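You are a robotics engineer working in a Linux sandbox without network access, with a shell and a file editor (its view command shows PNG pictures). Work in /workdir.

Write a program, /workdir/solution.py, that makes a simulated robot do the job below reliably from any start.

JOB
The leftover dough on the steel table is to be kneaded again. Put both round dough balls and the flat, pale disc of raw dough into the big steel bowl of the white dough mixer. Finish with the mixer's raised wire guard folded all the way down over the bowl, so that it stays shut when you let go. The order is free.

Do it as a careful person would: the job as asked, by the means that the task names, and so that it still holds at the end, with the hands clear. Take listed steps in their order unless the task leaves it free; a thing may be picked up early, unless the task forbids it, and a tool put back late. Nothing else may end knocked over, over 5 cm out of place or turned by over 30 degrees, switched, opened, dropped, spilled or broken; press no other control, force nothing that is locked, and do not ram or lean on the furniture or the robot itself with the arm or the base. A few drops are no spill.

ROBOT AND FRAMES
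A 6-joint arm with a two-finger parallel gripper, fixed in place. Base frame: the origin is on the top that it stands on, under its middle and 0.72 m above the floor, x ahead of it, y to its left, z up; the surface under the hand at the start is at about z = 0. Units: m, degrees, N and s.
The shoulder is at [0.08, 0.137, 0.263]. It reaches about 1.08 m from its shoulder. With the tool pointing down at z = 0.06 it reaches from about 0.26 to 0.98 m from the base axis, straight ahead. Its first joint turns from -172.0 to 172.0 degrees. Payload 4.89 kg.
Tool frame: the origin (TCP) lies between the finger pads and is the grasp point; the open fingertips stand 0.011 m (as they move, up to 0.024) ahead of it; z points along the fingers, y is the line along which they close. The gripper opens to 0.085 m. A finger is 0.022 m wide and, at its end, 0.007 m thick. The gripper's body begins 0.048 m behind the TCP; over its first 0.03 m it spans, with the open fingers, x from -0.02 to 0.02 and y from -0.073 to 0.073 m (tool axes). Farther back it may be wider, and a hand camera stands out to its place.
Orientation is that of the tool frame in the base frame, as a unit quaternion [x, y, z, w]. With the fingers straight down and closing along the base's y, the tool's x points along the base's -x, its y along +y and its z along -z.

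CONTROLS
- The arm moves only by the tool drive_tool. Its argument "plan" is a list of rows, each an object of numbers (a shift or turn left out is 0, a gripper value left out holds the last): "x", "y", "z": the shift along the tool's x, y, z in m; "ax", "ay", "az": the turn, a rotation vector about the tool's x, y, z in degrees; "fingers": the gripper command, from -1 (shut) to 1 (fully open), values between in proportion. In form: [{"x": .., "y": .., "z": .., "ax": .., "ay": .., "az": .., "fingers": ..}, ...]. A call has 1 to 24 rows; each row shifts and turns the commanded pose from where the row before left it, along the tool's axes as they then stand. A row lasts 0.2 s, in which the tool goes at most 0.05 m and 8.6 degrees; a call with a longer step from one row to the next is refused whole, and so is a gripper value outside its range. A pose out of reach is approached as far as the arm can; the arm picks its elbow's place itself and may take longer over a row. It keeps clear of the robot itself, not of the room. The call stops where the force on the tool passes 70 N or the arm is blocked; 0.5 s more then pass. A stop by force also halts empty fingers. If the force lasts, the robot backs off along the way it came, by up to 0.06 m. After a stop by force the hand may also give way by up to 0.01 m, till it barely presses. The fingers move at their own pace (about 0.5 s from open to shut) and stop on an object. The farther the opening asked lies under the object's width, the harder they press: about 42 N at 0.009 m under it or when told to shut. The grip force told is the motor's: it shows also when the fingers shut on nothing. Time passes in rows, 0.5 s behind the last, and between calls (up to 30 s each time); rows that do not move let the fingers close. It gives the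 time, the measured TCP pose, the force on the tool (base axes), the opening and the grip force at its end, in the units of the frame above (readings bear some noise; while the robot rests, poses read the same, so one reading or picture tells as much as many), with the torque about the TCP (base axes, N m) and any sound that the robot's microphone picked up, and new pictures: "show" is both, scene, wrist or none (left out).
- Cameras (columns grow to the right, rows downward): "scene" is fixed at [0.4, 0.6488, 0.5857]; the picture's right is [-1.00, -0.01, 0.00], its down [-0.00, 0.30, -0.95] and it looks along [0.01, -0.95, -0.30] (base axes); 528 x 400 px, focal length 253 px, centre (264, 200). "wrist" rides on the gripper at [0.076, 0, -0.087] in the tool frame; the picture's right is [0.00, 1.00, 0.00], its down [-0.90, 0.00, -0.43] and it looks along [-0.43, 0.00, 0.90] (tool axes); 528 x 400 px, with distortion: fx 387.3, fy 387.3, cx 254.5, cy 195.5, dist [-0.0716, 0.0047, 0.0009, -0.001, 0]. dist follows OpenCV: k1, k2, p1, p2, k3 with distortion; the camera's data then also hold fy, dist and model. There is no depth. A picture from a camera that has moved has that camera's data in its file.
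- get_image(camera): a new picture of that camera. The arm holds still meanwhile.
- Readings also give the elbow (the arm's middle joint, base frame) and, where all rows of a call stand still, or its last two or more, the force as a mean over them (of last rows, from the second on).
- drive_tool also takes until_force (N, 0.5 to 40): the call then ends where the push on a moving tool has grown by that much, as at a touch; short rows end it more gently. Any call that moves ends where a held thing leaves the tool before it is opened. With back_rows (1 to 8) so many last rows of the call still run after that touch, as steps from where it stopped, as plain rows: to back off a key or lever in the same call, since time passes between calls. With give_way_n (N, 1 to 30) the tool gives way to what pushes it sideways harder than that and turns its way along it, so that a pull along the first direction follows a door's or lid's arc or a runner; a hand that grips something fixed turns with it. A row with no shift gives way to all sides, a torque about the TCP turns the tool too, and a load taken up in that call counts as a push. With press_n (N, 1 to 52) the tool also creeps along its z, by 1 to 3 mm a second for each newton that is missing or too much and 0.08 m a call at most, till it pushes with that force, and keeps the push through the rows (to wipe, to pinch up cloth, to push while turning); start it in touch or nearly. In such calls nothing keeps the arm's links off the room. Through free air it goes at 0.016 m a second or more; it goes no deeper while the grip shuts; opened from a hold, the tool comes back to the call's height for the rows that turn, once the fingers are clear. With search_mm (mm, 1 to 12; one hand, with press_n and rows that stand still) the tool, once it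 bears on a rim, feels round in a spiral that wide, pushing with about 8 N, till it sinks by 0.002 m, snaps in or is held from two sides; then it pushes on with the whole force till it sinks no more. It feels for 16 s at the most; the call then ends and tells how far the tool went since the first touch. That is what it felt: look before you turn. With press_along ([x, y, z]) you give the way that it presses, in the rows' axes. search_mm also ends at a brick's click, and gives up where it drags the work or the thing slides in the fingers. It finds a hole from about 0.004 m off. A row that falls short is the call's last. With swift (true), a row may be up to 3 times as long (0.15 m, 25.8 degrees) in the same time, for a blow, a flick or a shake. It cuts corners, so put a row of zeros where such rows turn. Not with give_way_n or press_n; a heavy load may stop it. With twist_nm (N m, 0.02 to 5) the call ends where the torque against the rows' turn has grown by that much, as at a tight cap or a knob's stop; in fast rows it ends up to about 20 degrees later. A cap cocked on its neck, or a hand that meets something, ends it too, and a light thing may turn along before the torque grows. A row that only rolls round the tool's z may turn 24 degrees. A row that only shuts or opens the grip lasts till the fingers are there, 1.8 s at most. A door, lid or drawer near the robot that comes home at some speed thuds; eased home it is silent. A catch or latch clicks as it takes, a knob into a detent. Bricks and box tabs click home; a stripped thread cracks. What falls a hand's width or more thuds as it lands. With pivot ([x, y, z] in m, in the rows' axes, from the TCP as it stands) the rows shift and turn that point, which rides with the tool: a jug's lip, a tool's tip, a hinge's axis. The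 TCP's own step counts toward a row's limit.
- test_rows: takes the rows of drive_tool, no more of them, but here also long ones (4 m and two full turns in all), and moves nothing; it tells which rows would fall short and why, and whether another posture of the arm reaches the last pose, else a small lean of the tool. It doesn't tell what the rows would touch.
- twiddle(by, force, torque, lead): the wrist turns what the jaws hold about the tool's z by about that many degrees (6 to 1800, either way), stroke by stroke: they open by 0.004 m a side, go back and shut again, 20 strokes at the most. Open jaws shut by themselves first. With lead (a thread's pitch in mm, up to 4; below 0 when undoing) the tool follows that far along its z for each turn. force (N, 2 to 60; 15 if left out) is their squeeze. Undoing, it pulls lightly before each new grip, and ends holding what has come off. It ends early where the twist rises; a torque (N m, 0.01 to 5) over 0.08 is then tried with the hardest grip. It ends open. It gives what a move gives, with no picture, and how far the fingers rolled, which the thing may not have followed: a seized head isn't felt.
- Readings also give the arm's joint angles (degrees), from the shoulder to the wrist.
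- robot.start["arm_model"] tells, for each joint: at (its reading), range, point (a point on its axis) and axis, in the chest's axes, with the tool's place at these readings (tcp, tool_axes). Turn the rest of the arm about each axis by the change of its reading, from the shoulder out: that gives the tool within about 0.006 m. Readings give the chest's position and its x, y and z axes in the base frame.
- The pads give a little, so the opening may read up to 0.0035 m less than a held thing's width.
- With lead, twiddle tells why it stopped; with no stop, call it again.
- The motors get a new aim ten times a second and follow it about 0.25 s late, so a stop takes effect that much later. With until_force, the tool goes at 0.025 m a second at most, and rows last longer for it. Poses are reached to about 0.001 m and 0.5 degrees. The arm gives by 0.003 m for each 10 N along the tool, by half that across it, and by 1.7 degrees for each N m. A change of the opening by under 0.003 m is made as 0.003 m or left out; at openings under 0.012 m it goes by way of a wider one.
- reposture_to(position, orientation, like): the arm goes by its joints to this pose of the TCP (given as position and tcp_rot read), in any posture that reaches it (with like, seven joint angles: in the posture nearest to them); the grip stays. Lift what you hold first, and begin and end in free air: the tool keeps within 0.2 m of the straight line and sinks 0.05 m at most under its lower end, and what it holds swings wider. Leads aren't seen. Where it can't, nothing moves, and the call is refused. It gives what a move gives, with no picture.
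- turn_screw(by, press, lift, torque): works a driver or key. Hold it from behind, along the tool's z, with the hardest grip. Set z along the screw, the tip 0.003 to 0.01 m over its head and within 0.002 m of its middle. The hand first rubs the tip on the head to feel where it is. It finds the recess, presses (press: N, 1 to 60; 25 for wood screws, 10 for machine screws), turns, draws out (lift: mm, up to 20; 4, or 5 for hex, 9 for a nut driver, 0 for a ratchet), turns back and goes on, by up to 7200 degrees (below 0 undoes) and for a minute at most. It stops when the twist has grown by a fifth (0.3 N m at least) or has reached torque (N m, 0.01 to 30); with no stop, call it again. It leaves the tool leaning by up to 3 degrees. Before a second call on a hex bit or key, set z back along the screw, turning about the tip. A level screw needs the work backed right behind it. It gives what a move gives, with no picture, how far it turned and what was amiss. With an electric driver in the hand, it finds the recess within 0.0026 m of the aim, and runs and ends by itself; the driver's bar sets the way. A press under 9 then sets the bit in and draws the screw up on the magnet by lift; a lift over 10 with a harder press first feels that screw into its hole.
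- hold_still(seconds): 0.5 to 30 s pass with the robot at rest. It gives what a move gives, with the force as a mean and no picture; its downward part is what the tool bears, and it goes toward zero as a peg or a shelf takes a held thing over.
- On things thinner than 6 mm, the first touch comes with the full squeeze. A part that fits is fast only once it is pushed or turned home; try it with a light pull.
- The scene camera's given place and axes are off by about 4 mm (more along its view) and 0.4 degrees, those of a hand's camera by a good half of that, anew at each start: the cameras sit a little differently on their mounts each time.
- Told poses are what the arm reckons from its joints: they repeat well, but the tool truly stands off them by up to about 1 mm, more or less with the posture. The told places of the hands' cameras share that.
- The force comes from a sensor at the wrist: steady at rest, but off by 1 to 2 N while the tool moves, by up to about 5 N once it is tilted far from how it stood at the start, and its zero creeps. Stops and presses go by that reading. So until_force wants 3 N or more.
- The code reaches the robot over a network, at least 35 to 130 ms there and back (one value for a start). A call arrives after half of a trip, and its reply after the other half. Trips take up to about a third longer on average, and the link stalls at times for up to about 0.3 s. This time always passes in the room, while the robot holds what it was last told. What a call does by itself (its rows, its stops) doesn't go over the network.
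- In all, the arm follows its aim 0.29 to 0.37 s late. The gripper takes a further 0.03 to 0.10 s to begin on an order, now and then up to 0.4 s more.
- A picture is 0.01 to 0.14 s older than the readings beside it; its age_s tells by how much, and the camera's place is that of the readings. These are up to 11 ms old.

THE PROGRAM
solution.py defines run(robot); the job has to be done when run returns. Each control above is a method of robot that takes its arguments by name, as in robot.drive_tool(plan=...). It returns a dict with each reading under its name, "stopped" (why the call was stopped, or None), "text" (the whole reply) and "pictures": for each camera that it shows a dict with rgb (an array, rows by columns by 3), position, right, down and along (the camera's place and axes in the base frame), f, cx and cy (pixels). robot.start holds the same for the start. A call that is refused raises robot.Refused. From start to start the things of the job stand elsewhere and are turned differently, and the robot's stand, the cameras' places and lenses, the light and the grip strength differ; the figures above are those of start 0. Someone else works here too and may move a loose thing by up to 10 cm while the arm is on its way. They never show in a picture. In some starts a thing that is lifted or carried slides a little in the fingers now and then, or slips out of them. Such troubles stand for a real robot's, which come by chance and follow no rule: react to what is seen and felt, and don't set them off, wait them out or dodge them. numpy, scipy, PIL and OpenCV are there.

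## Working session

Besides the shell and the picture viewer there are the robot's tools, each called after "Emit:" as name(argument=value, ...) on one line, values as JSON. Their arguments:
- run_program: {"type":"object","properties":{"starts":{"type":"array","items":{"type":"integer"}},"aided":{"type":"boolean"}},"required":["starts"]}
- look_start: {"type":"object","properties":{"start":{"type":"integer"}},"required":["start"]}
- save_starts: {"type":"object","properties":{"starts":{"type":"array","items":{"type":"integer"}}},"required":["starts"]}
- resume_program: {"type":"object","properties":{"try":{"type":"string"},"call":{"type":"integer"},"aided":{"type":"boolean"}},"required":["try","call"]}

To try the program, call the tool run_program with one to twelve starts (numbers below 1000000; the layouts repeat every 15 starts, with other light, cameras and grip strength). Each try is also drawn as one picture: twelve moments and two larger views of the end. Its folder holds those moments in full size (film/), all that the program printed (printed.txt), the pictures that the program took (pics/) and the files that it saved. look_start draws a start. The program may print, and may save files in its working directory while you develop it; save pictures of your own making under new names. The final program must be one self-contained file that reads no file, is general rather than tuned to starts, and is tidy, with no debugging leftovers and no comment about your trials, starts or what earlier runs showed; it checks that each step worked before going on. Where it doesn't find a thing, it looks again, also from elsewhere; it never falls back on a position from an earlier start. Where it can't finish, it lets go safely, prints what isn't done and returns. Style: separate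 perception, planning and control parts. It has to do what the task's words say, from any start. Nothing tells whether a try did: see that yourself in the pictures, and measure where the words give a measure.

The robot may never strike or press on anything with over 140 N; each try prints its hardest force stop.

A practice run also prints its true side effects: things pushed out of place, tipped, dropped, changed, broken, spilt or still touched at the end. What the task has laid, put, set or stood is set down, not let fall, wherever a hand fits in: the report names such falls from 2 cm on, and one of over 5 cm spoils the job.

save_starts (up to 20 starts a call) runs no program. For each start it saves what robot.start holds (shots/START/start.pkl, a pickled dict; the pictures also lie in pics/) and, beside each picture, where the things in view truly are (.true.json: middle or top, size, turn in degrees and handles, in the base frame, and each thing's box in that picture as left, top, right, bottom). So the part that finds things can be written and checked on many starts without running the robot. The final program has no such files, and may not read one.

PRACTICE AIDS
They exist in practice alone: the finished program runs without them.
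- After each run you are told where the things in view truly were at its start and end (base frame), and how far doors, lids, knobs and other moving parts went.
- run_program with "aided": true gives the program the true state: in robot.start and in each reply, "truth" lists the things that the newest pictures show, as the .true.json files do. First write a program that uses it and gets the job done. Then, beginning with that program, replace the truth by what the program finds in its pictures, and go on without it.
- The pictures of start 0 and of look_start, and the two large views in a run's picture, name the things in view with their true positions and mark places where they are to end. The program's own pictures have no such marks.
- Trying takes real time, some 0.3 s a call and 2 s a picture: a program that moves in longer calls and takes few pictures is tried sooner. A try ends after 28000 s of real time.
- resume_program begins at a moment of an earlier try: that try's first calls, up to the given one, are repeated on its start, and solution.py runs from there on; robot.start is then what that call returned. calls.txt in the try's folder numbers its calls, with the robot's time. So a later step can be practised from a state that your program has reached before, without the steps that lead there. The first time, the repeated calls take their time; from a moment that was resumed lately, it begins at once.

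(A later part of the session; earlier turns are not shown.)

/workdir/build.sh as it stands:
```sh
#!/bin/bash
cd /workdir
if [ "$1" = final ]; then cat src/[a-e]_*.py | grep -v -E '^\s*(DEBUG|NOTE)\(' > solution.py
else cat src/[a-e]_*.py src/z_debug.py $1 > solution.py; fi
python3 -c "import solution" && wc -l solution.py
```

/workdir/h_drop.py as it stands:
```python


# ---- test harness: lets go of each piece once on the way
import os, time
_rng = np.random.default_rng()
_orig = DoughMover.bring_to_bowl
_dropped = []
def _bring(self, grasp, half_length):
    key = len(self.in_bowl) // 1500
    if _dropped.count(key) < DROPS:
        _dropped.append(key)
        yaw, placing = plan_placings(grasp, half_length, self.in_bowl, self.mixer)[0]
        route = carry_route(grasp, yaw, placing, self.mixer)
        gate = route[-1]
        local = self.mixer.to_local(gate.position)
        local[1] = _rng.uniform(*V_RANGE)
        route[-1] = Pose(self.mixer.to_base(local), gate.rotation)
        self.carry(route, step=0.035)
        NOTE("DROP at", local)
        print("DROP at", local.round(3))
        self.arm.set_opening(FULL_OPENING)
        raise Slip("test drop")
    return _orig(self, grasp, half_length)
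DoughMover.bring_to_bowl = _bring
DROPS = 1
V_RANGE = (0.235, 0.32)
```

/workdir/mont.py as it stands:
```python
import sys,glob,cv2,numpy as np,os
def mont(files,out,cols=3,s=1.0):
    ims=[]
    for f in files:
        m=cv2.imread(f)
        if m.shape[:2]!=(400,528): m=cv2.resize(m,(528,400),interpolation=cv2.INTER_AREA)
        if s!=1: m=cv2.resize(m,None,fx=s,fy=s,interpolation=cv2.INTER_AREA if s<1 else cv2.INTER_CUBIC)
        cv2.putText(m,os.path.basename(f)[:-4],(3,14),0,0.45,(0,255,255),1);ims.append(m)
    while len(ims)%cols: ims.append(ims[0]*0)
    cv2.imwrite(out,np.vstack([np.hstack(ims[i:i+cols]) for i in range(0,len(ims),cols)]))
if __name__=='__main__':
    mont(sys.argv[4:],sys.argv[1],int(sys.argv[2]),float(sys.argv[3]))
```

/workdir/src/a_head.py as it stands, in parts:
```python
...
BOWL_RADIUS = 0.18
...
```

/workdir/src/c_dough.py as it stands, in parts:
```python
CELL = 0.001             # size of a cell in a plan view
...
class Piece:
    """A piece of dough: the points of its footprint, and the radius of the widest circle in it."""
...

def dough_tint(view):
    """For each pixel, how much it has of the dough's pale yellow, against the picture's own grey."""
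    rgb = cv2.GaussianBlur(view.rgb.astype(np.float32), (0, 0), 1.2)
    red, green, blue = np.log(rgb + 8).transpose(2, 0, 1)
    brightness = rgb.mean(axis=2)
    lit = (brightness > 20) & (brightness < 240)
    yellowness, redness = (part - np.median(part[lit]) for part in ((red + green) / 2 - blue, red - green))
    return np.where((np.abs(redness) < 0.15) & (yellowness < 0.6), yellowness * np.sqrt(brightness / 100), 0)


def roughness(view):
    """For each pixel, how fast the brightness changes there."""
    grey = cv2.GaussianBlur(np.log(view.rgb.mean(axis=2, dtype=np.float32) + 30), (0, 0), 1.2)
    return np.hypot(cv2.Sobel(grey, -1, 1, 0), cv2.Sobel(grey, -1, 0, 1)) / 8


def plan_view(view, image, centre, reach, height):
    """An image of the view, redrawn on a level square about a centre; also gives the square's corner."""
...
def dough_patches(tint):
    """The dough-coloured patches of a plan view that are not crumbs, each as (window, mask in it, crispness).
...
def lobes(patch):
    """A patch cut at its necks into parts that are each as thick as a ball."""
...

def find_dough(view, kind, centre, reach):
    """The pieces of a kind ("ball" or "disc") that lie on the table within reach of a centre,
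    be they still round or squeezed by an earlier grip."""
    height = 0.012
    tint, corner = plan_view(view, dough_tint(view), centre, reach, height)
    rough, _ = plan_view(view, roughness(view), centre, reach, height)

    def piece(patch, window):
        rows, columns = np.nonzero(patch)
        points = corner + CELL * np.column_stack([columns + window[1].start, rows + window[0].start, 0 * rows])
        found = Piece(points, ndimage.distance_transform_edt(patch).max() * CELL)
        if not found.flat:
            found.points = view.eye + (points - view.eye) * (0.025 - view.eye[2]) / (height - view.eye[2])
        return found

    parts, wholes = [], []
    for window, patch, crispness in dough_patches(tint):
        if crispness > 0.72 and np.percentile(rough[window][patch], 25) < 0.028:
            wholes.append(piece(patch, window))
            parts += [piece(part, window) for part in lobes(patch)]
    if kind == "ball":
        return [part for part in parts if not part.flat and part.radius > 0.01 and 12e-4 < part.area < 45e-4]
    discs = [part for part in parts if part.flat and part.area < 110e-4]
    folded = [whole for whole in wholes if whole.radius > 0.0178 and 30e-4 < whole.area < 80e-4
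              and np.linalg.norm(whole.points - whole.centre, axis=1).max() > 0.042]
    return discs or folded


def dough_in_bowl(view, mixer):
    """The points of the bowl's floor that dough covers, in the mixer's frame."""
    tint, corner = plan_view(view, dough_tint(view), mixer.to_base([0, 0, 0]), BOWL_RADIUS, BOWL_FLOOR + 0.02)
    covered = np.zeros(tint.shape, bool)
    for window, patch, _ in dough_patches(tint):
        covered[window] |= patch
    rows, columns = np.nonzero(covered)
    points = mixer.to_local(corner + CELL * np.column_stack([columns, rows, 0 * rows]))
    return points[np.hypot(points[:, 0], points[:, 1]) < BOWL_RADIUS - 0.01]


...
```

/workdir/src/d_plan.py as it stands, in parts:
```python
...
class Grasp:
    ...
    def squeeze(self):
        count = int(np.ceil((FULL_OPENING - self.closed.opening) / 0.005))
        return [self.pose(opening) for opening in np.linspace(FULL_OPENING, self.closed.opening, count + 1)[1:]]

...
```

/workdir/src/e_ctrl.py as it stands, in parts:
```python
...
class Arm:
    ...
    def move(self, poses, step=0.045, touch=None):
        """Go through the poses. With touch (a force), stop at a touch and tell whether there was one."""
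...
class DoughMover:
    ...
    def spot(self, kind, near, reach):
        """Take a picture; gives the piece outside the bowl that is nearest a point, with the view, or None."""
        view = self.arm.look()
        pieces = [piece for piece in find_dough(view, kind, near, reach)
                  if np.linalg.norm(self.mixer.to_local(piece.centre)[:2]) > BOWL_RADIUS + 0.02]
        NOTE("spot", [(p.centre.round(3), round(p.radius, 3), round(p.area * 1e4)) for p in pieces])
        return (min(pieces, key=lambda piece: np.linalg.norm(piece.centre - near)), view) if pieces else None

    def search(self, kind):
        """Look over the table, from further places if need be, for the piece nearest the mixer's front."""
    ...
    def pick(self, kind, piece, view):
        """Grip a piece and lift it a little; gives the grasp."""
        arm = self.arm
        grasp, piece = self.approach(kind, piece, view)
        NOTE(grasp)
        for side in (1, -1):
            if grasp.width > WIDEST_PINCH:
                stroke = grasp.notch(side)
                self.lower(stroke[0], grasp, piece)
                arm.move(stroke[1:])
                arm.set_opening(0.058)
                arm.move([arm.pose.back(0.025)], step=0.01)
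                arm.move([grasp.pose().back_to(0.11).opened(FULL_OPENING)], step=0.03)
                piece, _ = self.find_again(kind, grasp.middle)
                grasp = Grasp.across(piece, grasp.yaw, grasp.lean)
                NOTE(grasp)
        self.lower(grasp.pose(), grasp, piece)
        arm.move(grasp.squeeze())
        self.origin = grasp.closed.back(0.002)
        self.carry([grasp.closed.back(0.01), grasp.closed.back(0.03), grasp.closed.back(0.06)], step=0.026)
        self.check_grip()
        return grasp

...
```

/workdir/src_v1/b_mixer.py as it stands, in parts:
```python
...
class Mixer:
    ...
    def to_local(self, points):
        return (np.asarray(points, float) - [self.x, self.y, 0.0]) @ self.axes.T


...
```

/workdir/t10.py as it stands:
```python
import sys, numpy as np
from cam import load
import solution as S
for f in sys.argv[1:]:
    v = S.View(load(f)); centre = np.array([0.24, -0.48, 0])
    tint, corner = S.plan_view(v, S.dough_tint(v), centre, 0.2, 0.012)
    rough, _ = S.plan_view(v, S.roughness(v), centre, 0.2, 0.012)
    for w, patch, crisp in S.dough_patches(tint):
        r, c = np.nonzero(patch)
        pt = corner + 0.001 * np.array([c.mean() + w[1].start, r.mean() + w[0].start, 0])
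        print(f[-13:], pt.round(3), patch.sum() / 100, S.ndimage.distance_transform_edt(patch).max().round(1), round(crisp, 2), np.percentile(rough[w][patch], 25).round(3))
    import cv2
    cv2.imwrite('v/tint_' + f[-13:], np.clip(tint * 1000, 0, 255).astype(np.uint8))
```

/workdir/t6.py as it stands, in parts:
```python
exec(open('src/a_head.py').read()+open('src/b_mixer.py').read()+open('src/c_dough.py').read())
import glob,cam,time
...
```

View /workdir/v/a.png

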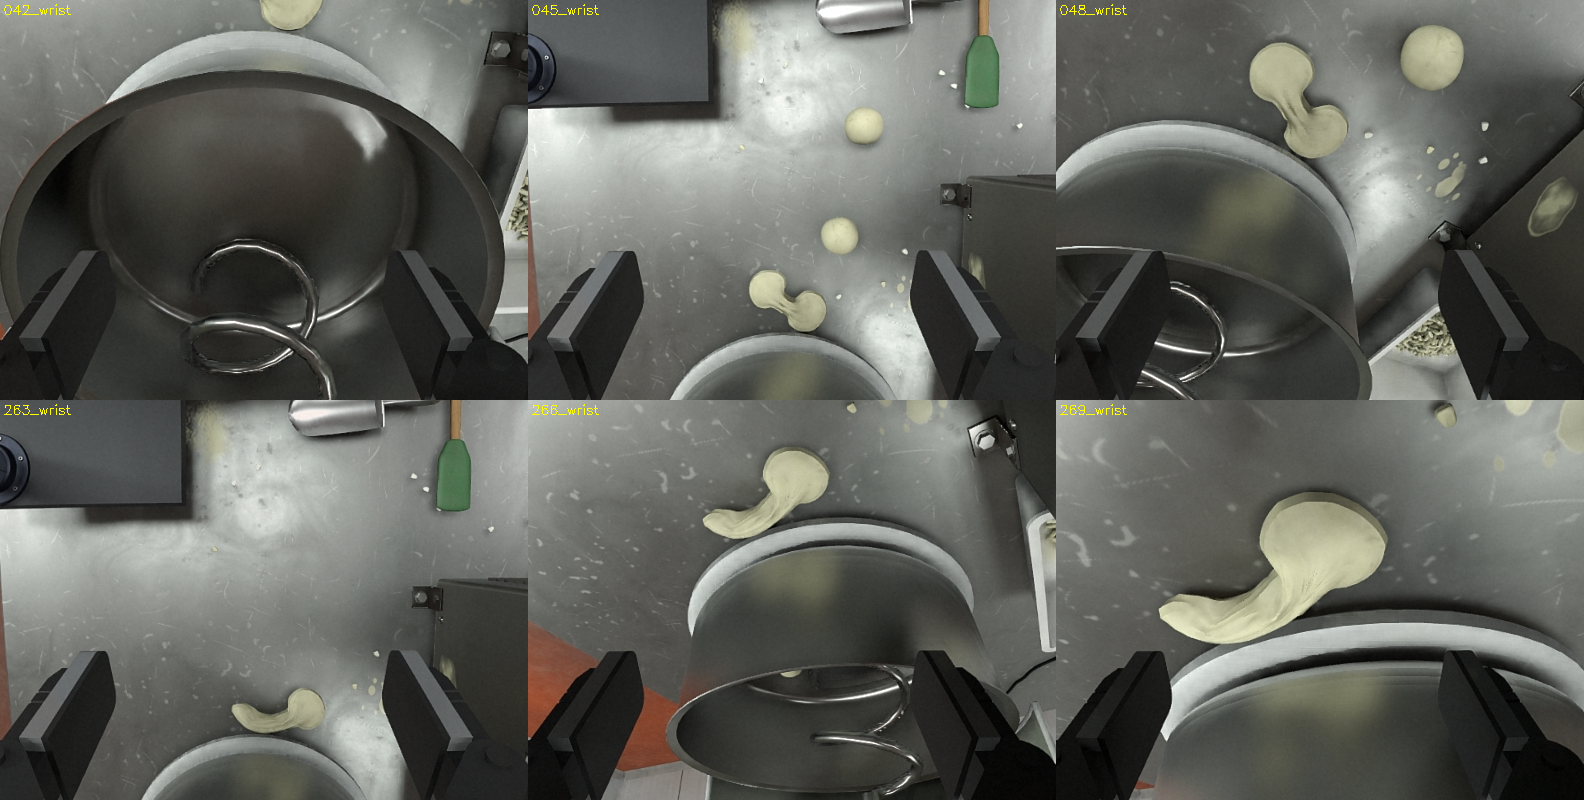

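```bash
cd /workdir && python3 - <<'EOF'
import glob, re
for d in sorted(glob.glob('runs/016_*') + glob.glob('runs/024_*') + glob.glob('runs/026_*')):
    L = [l for l in open(d + '/log.txt').read().split('\n') if l.startswith('t')]
    P = [(float(re.match(r't([\d.]+)', l).group(1)), eval(re.search(r'p(\[.*?\])', l).group(1))[2], float(re.search(r' w([\d.]+)', l).group(1)), float(re.search(r' g([\d.]+)', l).group(1)), 'left' in l) for l in L]
    out = []
    for a, b, c in zip(P, P[1:], P[2:]):
        if a[2] > 0.08 and b[2] < 0.04 and b[1] < 0.04:
            out.append(f"{b[0]-a[0]:.1f}s w{b[2]*1000:.1f} g{b[3]}{'!' * b[4]} > {c[0]-b[0]:.1f}s w{c[2]*1000:.1f} g{c[3]}{'!' * c[4]}")
    print(d[5:], ' | '.join(out))
EOF
grep -n -E " (97.2|102.7) s" runs/026_start204/calls.txt
```

```text
016_start101 3.6s w31.2 g3.3 > 1.5s w30.7 g1.4 | 9.2s w32.8 g2.8 > 1.5s w32.5 g1.9 | 3.7s w30.5 g6.2 > 1.5s w29.5 g3.1
016_start102 3.5s w33.2 g4.2 > 1.5s w32.4 g1.7 | 3.2s w33.2 g5.2 > 1.6s w32.0 g2.7 | 3.5s w33.2 g5.0 > 1.5s w32.4 g2.4
016_start103 4.4s w31.9 g4.1 > 1.5s w31.6 g2.1 | 3.6s w32.9 g4.8 > 1.6s w31.9 g2.5 | 4.8s w32.9 g3.5 > 1.6s w32.4 g2.1
016_start104 4.4s w31.6 g3.9 > 1.5s w31.2 g2.1 | 4.1s w32.9 g2.6 > 1.6s w32.4 g2.3 | 4.5s w31.9 g4.4 > 1.5s w31.6 g2.6
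016_start105 3.2s w32.8 g4.5 > 1.5s w32.0 g2.3 | 4.2s w32.4 g5.0 > 1.5s w32.0 g2.4 | 3.7s w32.8 g5.1 > 1.5s w32.4 g2.1
016_start106 4.2s w31.3 g3.9 > 1.5s w30.8 g2.2 | 4.0s w31.6 g3.6 > 1.6s w31.3 g2.0 | 5.0s w32.8 g2.9 > 1.8s w32.5 g0.1! | 5.4s w18.0 g14.8 > 1.5s w22.8 g3.5
016_start107 3.5s w32.8 g4.8 > 1.5s w32.0 g1.4 | 4.0s w32.8 g4.4 > 1.6s w32.0 g2.6 | 3.7s w33.2 g5.2 > 1.5s w32.4 g2.0
016_start108 3.1s w30.9 g3.7 > 1.6s w30.3 g2.1 | 4.0s w32.7 g1.2 > 1.5s w30.3 g2.4 | 4.1s w30.0 g4.4 > 1.5s w29.7 g2.9
016_start109 3.5s w30.0 g2.0 > 1.4s w29.6 g1.3 | 4.4s w32.8 g3.1 > 1.5s w32.4 g1.7 | 4.2s w32.8 g2.7 > 1.5s w32.4 g1.5
016_start110 5.3s w33.6 g2.8 > 1.6s w33.1 g2.2 | 3.3s w34.1 g4.6 > 1.6s w32.9 g2.8 | 4.3s w34.1 g4.6 > 1.7s w32.9 g2.1
016_start111 3.4s w30.9 g5.1 > 1.5s w30.0 g2.1 | 4.4s w32.8 g2.4 > 1.4s w32.3 g2.0 | 4.3s w32.3 g2.2 > 1.5s w32.3 g1.8
016_start112 4.0s w30.5 g2.6 > 1.5s w30.0 g1.7 | 3.8s w32.5 g1.9 > 1.6s w32.5 g1.8 | 4.4s w30.7 g5.4 > 1.5s w30.0 g2.6
024_start102 5.2s w23.2 g5.7 > 2.1s w22.8 g3.1 | 3.5s w25.2 g9.4 > 1.5s w23.6 g5.4 | 4.5s w24.4 g8.4 > 2.2s w22.8 g4.5
024_start105 5.0s w22.6 g4.8 > 1.4s w21.8 g2.9 | 3.7s w24.2 g9.6 > 1.5s w23.0 g6.0 | 9.5s w23.8 g8.8 > 1.5s w22.2 g5.1
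024_start106 3.8s w16.3 g11.7 > 1.5s w23.1 g3.1 | 4.5s w23.6 g6.7 > 1.6s w23.1 g4.5 | 5.1s w23.1 g6.4 > 1.5s w22.4 g4.2
024_start107 5.0s w22.8 g5.6 > 1.6s w22.4 g3.4 | 3.8s w24.0 g9.6 > 1.6s w23.2 g5.0 | 4.1s w24.0 g8.2 > 1.6s w22.8 g4.7
024_start108 3.7s w21.3 g5.0 > 1.5s w20.7 g3.6 | 5.0s w18.0 g15.3 > 1.5s w22.5 g4.5 | 5.1s w23.7 g5.6 > 1.5s w22.8 g4.5
024_start110 4.1s w24.5 g6.4 > 1.6s w23.3 g4.3 | 3.7s w25.2 g8.4 > 1.6s w24.0 g5.5 | 5.2s w24.7 g6.7 > 1.7s w23.5 g4.0
026_start201 4.3s w23.1 g4.6 > 1.6s w22.8 g3.6 | 6.1s w15.3 g6.3 > 1.7s w15.6 g4.3 | 4.9s w24.1 g7.0 > 1.6s w23.1 g5.0 | 8.7s w20.4 g7.1 > 1.6s w19.0 g5.6 | 6.1s w24.1 g6.2 > 1.6s w23.1 g4.5 | 4.4s w24.1 g5.3 > 1.6s w23.1 g3.8
026_start202 3.8s w22.9 g6.7 > 1.4s w22.4 g3.6 | 5.9s w17.2 g5.1 > 1.5s w16.7 g4.0 | 4.3s w23.1 g7.4 > 1.5s w22.9 g4.4 | 4.5s w23.1 g8.0 > 1.5s w22.9 g4.5 | 5.6s w23.5 g6.1 > 1.5s w22.9 g3.8 | 5.0s w19.6 g6.5 > 1.5s w19.1 g4.5
026_start203 4.3s w22.7 g4.4 > 1.5s w22.4 g3.1 | 4.6s w23.4 g7.0 > 1.5s w23.1 g4.5 | 5.0s w21.7 g2.7 > 1.4s w21.3 g0.0! | 4.2s w21.7 g4.3 > 1.5s w21.3 g1.9 | 5.5s w23.4 g6.0 > 1.5s w23.1 g3.8 | 4.5s w18.9 g5.0 > 1.5s w18.5 g3.2
026_start204 5.2s w21.2 g5.1 > 1.6s w20.8 g2.8 | 9.5s w16.4 g3.9 > 1.6s w16.4 g3.6 | 5.5s w24.0 g7.9! > 1.3s w85.2 g0.0 | 4.6s w17.2 g10.0 > 1.7s w16.8 g7.4 | 6.0s w16.4 g6.4 > 1.6s w16.0 g5.4 | 5.1s w22.8 g4.4 > 1.6s w22.4 g3.8 | 4.5s w23.2 g5.3 > 1.7s w22.8 g3.6
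67:67 97.2 s drive_tool
69:69 102.7 s drive_tool
```

```bash
cd /workdir && python3 - <<'EOF'
def sub(path, old, new):
    s = open(path).read()
    assert s.count(old) == 1, (path, old, s.count(old))
    open(path, 'w').write(s.replace(old, new))

c = 'src/c_dough.py'
s = open(c).read()
a, b = s.index('def find_dough'), s.index('def dough_in_bowl')
s = s[:a] + '''def find_dough(view, kind, mixer, centre, reach):
    """The pieces of a kind ("ball" or "disc") that lie on the table within reach of a centre:
    those that are still round or, failing that, those that are squeezed or touch another."""
    height = 0.012
    tint, corner = plan_view(view, dough_tint(view), centre, reach, height)
    rough, _ = plan_view(view, roughness(view), centre, reach, height)

    def piece(patch, window):
        rows, columns = np.nonzero(patch)
        points = corner + CELL * np.column_stack([columns + window[1].start, rows + window[0].start, 0 * rows])
        found = Piece(points, ndimage.distance_transform_edt(patch).max() * CELL)
        if not found.flat:
            found.points = view.eye + (points - view.eye) * (0.025 - view.eye[2]) / (height - view.eye[2])
        return found

    parts, wholes = [], []
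    for window, patch, crispness in dough_patches(tint):
        whole = piece(patch, window)
        on_table = np.linalg.norm(mixer.to_local(whole.centre)[:2]) > BOWL_RADIUS + 0.02
        if on_table and crispness > 0.72 and np.percentile(rough[window][patch], 25) < 0.028:
            wholes.append(whole)
            parts += [piece(part, window) for part in lobes(patch)]
    if kind == "ball":
        return list(filter(could_be_ball, wholes)) or list(filter(could_be_ball, parts))
    return [part for part in parts if part.flat and part.area < 110e-4] or list(filter(could_be_folded_disc, wholes))


''' + s[b:]
open(c, 'w').write(s)
sub(c, '''def dough_tint(view):''', '''def could_be_ball(piece):
    return not piece.flat and piece.radius > 0.01 and 12e-4 < piece.area < 45e-4


def could_be_folded_disc(piece):
    extent = np.linalg.norm(piece.points - piece.centre, axis=1).max()
    return piece.radius > 0.015 and extent > 0.042 and 30e-4 < piece.area < 90e-4


def dough_tint(view):''')
e = 'src/e_ctrl.py'
sub(e, '''        pieces = [piece for piece in find_dough(view, kind, near, reach)
                  if np.linalg.norm(self.mixer.to_local(piece.centre)[:2]) > BOWL_RADIUS + 0.02]
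''', '''        pieces = find_dough(view, kind, self.mixer, near, reach)
''')
sub(e, 'gives the piece outside the bowl that is nearest a point', 'gives the piece that is nearest a point')
sub(e, '''        arm.move(grasp.squeeze())
''', '''        try:
            arm.move(grasp.squeeze())
        except Slip:        # dough that gives way can feel like a slip
            arm.move([grasp.closed])
''')
EOF
sed -i 's/^V_RANGE = .*/V_RANGE = (0.17, 0.25)/' h_drop.py; ./build.sh h_drop.py
```

```text
964 solution.py
```

Emit:
run_program(starts=[203,205,206,207], aided=true)

```text
start 203: the program ran to its end; ended at 350 s after 317 calls; force stops 0; side effects: none; picture: runs/027_start203/film.png
truly, at the start (base frame, m): masa ball middle [0.326, -0.402, 0.022]; masa ball middle [0.359, -0.242, 0.02]; raw arepa middle [0.17, -0.369, 0.007]; mixer guard middle [0.237, -0.752, 0.518], turned to 134.5 degrees (shut 0.0, open 134.0)
truly, at the end (base frame, m): masa ball middle [0.282, -0.533, 0.025]; masa ball middle [0.359, -0.242, 0.02]; mixer guard middle [0.237, -0.717, 0.315], turned to -0.0 degrees (shut 0.0, open 134.0); head lock lever middle [0.496, -0.526, 0.227], turned to 0.0 degrees (shut 0.0, open 90.0); feed tray middle [0.631, -0.447, 0.383], turned -90.0 degrees; grinder pusher middle [0.631, -0.546, 0.481], turned -90.0 degrees
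truly, parts that move: mixer guard turns from 0 (shut) to 134 (open) degrees: 134.5 at the start, -0 to 134.5 on the way, -0 at the end; head lock lever turns from 0 (shut) to 90 (open) degrees: 0 at the start, 0 to 0 on the way, 0 at the end; grinder stop button slides from 0 (shut) to 4 (open) mm: -0 at the start, -0 to -0 on the way, -0 at the end; grinder start button slides from 0 (shut) to 4 (open) mm: -0 at the start, -0 to -0 on the way, -0 at the end; mixer bowl turns from 0 (shut) to 360 (open) degrees: 0 at the start, 0 to 0 on the way, 0 at the end; dough spiral turns from 0 (shut) to 360 (open) degrees: 0 at the start, 0 to 0 on the way, 0 at the end; mixer bowl turns from 0 (shut) to 360 (open) degrees: 0 at the start, 0 to 0 on the way, -0 at the end
DROP at [0.005 0.173 0.27 ]
disc: test drop
DROP at [0.045 0.211 0.27 ]
ball: test drop
ball: the piece is no longer where it was
ball: the piece is no longer where it was
ball: the piece is no longer where it was
ball: the piece is no longer where it was
ball: the piece is no longer where it was
ball: the piece is no longer where it was
ball: the piece is no longer where it was
ball: the piece is no longer where it was
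ball: the piece is no longer where it was
ball: the piece is no longer where it was
ball: the piece is no longer where it was
ball: the piece is no longer where it was
ball: the piece is no longer where it was
ball: the piece is no longer where it was
ball: the piece is no longer where it was
ball: the piece is no longer where it was
ball: the piece is no longer where it was
ball: the piece is no longer where it was
ball: the piece is no longer where it was
Not done: a dough ball is not in the bowl
Not done: a dough ball is not in the bowl

start 205: the program ran to its end; ended at 184 s after 130 calls; force stops 0; side effects: none; picture: runs/027_start205/film.png
truly, at the start (base frame, m): masa ball middle [0.326, -0.402, 0.022]; mixer bowl top [0.24, -0.759, 0.036], turned -90.0 degrees; masa ball middle [0.359, -0.242, 0.02]; raw arepa middle [0.17, -0.369, 0.007]; mixer guard middle [0.237, -0.752, 0.518], turned to 134.5 degrees (shut 0.0, open 134.0)
truly, at the end (base frame, m): mixer guard middle [0.237, -0.717, 0.315], turned to -0.0 degrees (shut 0.0, open 134.0); head lock lever middle [0.496, -0.526, 0.227], turned to 0.0 degrees (shut 0.0, open 90.0); feed tray middle [0.631, -0.447, 0.383], turned -90.0 degrees; flour scoop middle [0.36, -0.137, 0.021], turned 7.0 degrees; grinder pusher middle [0.631, -0.546, 0.481], turned -90.0 degrees
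truly, parts that move: mixer guard turns from 0 (shut) to 134 (open) degrees: 134.5 at the start, -0 to 134.5 on the way, -0 at the end; grinder stop button slides from 0 (shut) to 4 (open) mm: -0 at the start, -0 to -0 on the way, -0 at the end; grinder start button slides from 0 (shut) to 4 (open) mm: -0 at the start, -0 to -0 on the way, -0 at the end; head lock lever turns from 0 (shut) to 90 (open) degrees: 0 at the start, 0 to 0 on the way, 0 at the end; kitchen scale tare button slides from 0 (shut) to 2 (open) mm: -0 at the start, -0 to -0 on the way, -0 at the end; mixer bowl turns from 0 (shut) to 360 (open) degrees: 0 at the start, 0 to 0 on the way, 0 at the end; dough spiral turns from 0 (shut) to 360 (open) degrees: 0 at the start, 0 to 0 on the way, 0 at the end; mixer bowl turns from 0 (shut) to 360 (open) degrees: 0 at the start, 0 to 0 on the way, -0 at the end
DROP at [0.005 0.238 0.27 ]
disc: test drop
disc: the piece slipped out of the fingers
DROP at [-0.03   0.184  0.27 ]
ball: test drop
DROP at [-0.02  0.18  0.27]
ball: test drop
Done: the dough is in the bowl and the guard is shut.

start 206: the program ran to its end; ended at 206 s after 135 calls; force stops 0; side effects: none; picture: runs/027_start206/film.png
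truly, at the start (base frame, m): masa ball middle [0.326, -0.352, 0.022]; masa ball middle [0.359, -0.192, 0.02]; raw arepa middle [0.17, -0.319, 0.007]; mixer guard middle [0.237, -0.702, 0.518], turned to 134.5 degrees (shut 0.0, open 134.0)
truly, at the end (base frame, m): mixer guard middle [0.237, -0.667, 0.315], turned to -0.0 degrees (shut 0.0, open 134.0); head lock lever middle [0.496, -0.476, 0.227], turned to 0.0 degrees (shut 0.0, open 90.0); feed tray middle [0.631, -0.397, 0.383], turned -90.0 degrees; grinder pusher middle [0.631, -0.496, 0.481], turned -90.0 degrees
truly, parts that move: mixer guard turns from 0 (shut) to 134 (open) degrees: 134.5 at the start, -0 to 134.5 on the way, -0 at the end; head lock lever turns from 0 (shut) to 90 (open) degrees: 0 at the start, 0 to 0 on the way, 0 at the end; grinder stop button slides from 0 (shut) to 4 (open) mm: -0 at the start, -0 to -0 on the way, -0 at the end; grinder start button slides from 0 (shut) to 4 (open) mm: -0 at the start, -0 to -0 on the way, -0 at the end; mixer bowl turns from 0 (shut) to 360 (open) degrees: 0 at the start, 0 to 0 on the way, 0 at the end; dough spiral turns from 0 (shut) to 360 (open) degrees: 0 at the start, 0 to 0 on the way, 0 at the end; mixer bowl turns from 0 (shut) to 360 (open) degrees: 0 at the start, 0 to 0 on the way, -0 at the end
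DROP at [0.01  0.172 0.27 ]
disc: test drop
DROP at [-0.035  0.21   0.27 ]
ball: test drop
DROP at [-0.035  0.212  0.27 ]
ball: test drop
Done: the dough is in the bowl and the guard is shut.

start 207: the program ran to its end; ended at 330 s after 280 calls; force stops 0; side effects: none; picture: runs/027_start207/film.png
truly, at the start (base frame, m): masa ball middle [0.326, -0.402, 0.022]; masa ball middle [0.359, -0.242, 0.02]; raw arepa middle [0.17, -0.369, 0.007]; mixer guard middle [0.237, -0.752, 0.518], turned to 134.5 degrees (shut 0.0, open 134.0)
truly, at the end (base frame, m): mixer guard middle [0.237, -0.717, 0.315], turned to -0.0 degrees (shut 0.0, open 134.0); head lock lever middle [0.496, -0.526, 0.227], turned to 0.0 degrees (shut 0.0, open 90.0); feed tray middle [0.631, -0.447, 0.383], turned -90.0 degrees; grinder pusher middle [0.631, -0.546, 0.481], turned -90.0 degrees
truly, parts that move: mixer guard turns from 0 (shut) to 134 (open) degrees: 134.5 at the start, -0 to 134.5 on the way, -0 at the end; head lock lever turns from 0 (shut) to 90 (open) degrees: 0 at the start, 0 to 0 on the way, 0 at the end; grinder stop button slides from 0 (shut) to 4 (open) mm: -0 at the start, -0 to -0 on the way, -0 at the end; grinder start button slides from 0 (shut) to 4 (open) mm: -0 at the start, -0 to -0 on the way, -0 at the end; mixer bowl turns from 0 (shut) to 360 (open) degrees: 0 at the start, 0 to 0 on the way, -0 at the end; kitchen scale tare button slides from 0 (shut) to 2 (open) mm: -0 at the start, -0 to -0 on the way, -0 at the end; dough spiral turns from 0 (shut) to 360 (open) degrees: 0 at the start, 0 to 0 on the way, 0 at the end; mixer bowl turns from 0 (shut) to 360 (open) degrees: -0 at the start, -0 to -0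 on the way, 0 at the end
DROP at [0.005 0.177 0.27 ]
disc: test drop
DROP at [0.03  0.223 0.27 ]
ball: test drop
ball: the piece is no longer where it was
ball: the piece is no longer where it was
ball: the piece is no longer where it was
ball: the piece is no longer where it was
ball: the piece is no longer where it was
ball: the piece is no longer where it was
ball: the piece is no longer where it was
ball: the piece is no longer where it was
ball: the piece is no longer where it was
ball: the piece is no longer where it was
ball: the piece is no longer where it was
DROP at [-0.045  0.215  0.27 ]
ball: test drop
Done: the dough is in the bowl and the guard is shut.
```

```bash
cd /workdir && grep -n -A16 "DROP at \[0.045" runs/027_start203/log.txt | cut -c1-190; grep -n -A16 "DROP at \[0.03" runs/027_start207/log.txt | cut -c1-190; ls runs/027_start203/pics/*.png | sed -n '16,26p'; ls runs/027_start207/pics/*.png | sed -n '16,26p'
```

```text
43:# DROP at [0.045  0.2106 0.27  ]
44-t69.5 p[0.2841, -0.545, 0.2699] F[-0.9, 0.8, -0.9] w0.0851 g0.1 q[-80.2, 12.3, 0.0, 106.3, 128.6, 91.5, -95.7]  
45-t70.4 p[0.2841, -0.545, 0.27] F[-0.8, 0.8, -0.8] w0.0851 g0.1 q[-80.2, 12.3, 0.0, 106.3, 128.6, 91.5, -95.7]  
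46-t73.7 p[0.2384, -0.5946, 0.3298] F[-0.1, 0.1, -0.2] w0.0851 g0.0 q[-85.6, 15.4, 0.0, 90.7, 110.2, 90.4, 4.5]  
47-# bowl 65.94999999999999 65.97
48-t76.1 p[0.2373, -0.3252, 0.4809] F[1.0, 0.0, 1.5] w0.0851 g0.1 q[-84.0, -7.9, 0.0, 89.3, 61.8, 88.0, 5.3]  
49-# spot [(([ 0.28 , -0.532,  0.025]), (0.023), 28), (([ 0.357, -0.24 ,  0.025]), (0.026), 25)]
50-t78.5 p[0.3126, -0.4055, 0.2991] F[-1.4, 0.8, -1.2] w0.0851 g0.0 q[-67.0, -5.0, 0.0, 125.2, 139.1, 104.4, 35.5]  
51-# spot [(([ 0.28 , -0.532,  0.025]), (0.026), 34)]
52-t81.2 p[0.2927, -0.4892, 0.1099] F[-1.0, 1.4, -0.8] w0.0851 g0.0 q[-73.5, 25.6, 0.0, 128.2, 174.8, 102.0, 28.7]  
53-# spot []
54-t82.3 p[0.2926, -0.489, 0.11] F[-0.8, 1.4, -0.7] w0.0851 g0.0 q[-73.5, 25.6, 0.0, 128.2, 174.9, 102.0, 28.7]  
55-t84.6 p[0.3109, -0.419, 0.2699] F[-1.6, 1.1, -1.3] w0.0851 g0.1 q[-68.1, -1.1, 0.0, 127.3, 146.1, 103.9, 33.8]  
56-t86.3 p[0.2374, -0.5962, 0.3303] F[-0.1, 0.1, -0.3] w0.0851 g0.0 q[-85.7, 15.7, 0.0, 90.2, 109.6, 90.4, 4.2]  
57-# bowl 65.97 65.66
58-t88.7 p[0.2382, -0.3242, 0.4792] F[0.6, -0.3, 1.6] w0.0851 g0.1 q[-83.8, -8.0, 0.0, 89.7, 62.1, 88.1, 5.8]  
59-# spot [(([ 0.28 , -0.532,  0.025]), (0.023), 28), (([ 0.357, -0.24 ,  0.025]), (0.026), 25)]
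43:# DROP at [0.03   0.2227 0.27  ]
44-t65.2 p[0.2626, -0.5355, 0.269] F[0.1, 1.2, -0.4] w0.0853 g0.0 q[-82.8, 13.7, 0.0, 101.2, 115.0, 90.0, -113.2]  
45-t66.1 p[0.2626, -0.5355, 0.269] F[0.3, 1.0, 0.0] w0.0853 g0.2 q[-82.8, 13.7, 0.0, 101.2, 115.0, 90.0, -113.2]  
46-t67.0 p[0.2626, -0.5354, 0.2704] F[0.3, 1.4, 0.2] w0.0853 g0.1 q[-82.8, 13.6, 0.0, 101.1, 114.9, 90.0, -113.2]  
47-t70.6 p[0.2323, -0.5984, 0.3302] F[-0.3, 0.5, 0.1] w0.0853 g0.1 q[-86.2, 15.8, 0.0, 90.1, 109.8, 90.5, 3.9]  
48-# bowl 61.57999999999999 61.64999999999999
49-t72.8 p[0.2295, -0.3282, 0.4795] F[0.4, 1.3, -0.9] w0.0853 g0.0 q[-85.1, -8.1, 0.0, 89.7, 62.1, 88.4, 3.9]  
50-# spot [(([ 0.233, -0.487,  0.025]), (0.032), 37), (([ 0.354, -0.243,  0.025]), (0.027), 25)]
51-t75.0 p[0.2332, -0.4859, 0.2986] F[0.2, 1.6, -0.1] w0.0853 g0.0 q[-85.5, 4.9, 0.0, 106.8, 111.1, 89.9, -25.6]  
52-# spot [(([ 0.235, -0.49 ,  0.025]), (0.031), 35)]
53-t77.5 p[0.2231, -0.4719, 0.1105] F[0.0, -0.1, 1.7] w0.0853 g0.1 q[-89.5, 18.1, 0.0, 131.4, 159.9, 84.0, -29.2]  
54-# spot []
55-t78.5 p[0.2232, -0.4719, 0.1104] F[0.0, 0.0, 1.2] w0.0853 g0.1 q[-89.5, 18.1, 0.0, 131.4, 160.0, 84.0, -29.2]  
56-t80.5 p[0.2061, -0.4423, 0.2705] F[-0.6, 0.8, 0.4] w0.0853 g0.1 q[-92.0, -5.9, 0.0, 126.0, 130.4, 83.5, -31.5]  
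57-t82.0 p[0.2331, -0.5985, 0.329] F[-0.7, 0.5, 0.1] w0.0853 g0.1 q[-86.1, 15.9, 0.0, 90.0, 109.5, 90.5, 3.8]  
58-# bowl 61.64999999999999 61.66
59-t84.2 p[0.2303, -0.3278, 0.4791] F[0.8, 0.9, -1.6] w0.0853 g0.1 q[-84.9, -8.3, 0.0, 89.9, 62.5, 88.4, 4.1]  
runs/027_start203/pics/065_wrist.png
runs/027_start203/pics/068_wrist.png
runs/027_start203/pics/071_wrist.png
runs/027_start203/pics/075_wrist.png
runs/027_start203/pics/080_wrist.png
runs/027_start203/pics/083_wrist.png
runs/027_start203/pics/087_wrist.png
runs/027_start203/pics/090_wrist.png
runs/027_start203/pics/095_wrist.png
runs/027_start203/pics/098_wrist.png
runs/027_start203/pics/102_wrist.png
runs/027_start207/pics/065_wrist.png
runs/027_start207/pics/068_wrist.png
runs/027_start207/pics/071_wrist.png
runs/027_start207/pics/075_wrist.png
runs/027_start207/pics/079_wrist.png
runs/027_start207/pics/083_wrist.png
runs/027_start207/pics/086_wrist.png
runs/027_start207/pics/089_wrist.png
runs/027_start207/pics/094_wrist.png
runs/027_start207/pics/098_wrist.png
runs/027_start207/pics/101_wrist.png
```

```bash
cd /workdir && python3 mont.py v/a.png 3 1 runs/027_start203/pics/{068,071,075}_wrist.png runs/027_start207/pics/{068,071,075}_wrist.png; python3 t10.py runs/027_start203/pics/{068,071,075}_wrist.png runs/027_start207/pics/{068,071,075}_wrist.png
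```

```text
068_wrist.png [ 0.27  -0.634  0.012] 34.86 29.3 0.67 0.004
068_wrist.png [ 0.281 -0.538  0.012] 27.99 23.3 0.84 0.018
071_wrist.png [ 0.255 -0.646  0.012] 37.06 29.0 0.68 0.005
071_wrist.png [ 0.278 -0.541  0.012] 33.79 26.4 0.9 0.012
075_wrist.png [ 0.25  -0.659  0.012] 29.66 36.1 0.67 0.006
075_wrist.png [ 0.275 -0.548  0.012] 55.36 34.4 0.83 0.007
068_wrist.png [ 0.235 -0.65   0.012] 22.58 22.0 0.59 0.007
068_wrist.png [ 0.233 -0.492  0.012] 36.6 32.0 0.88 0.009
071_wrist.png [ 0.245 -0.656  0.012] 28.22 30.4 0.64 0.009
071_wrist.png [ 0.236 -0.493  0.012] 35.27 30.6 0.92 0.005
075_wrist.png [ 0.248 -0.663  0.012] 18.85 28.6 0.67 0.008
075_wrist.png [ 0.239 -0.495  0.012] 42.71 35.4 0.92 0.004
```

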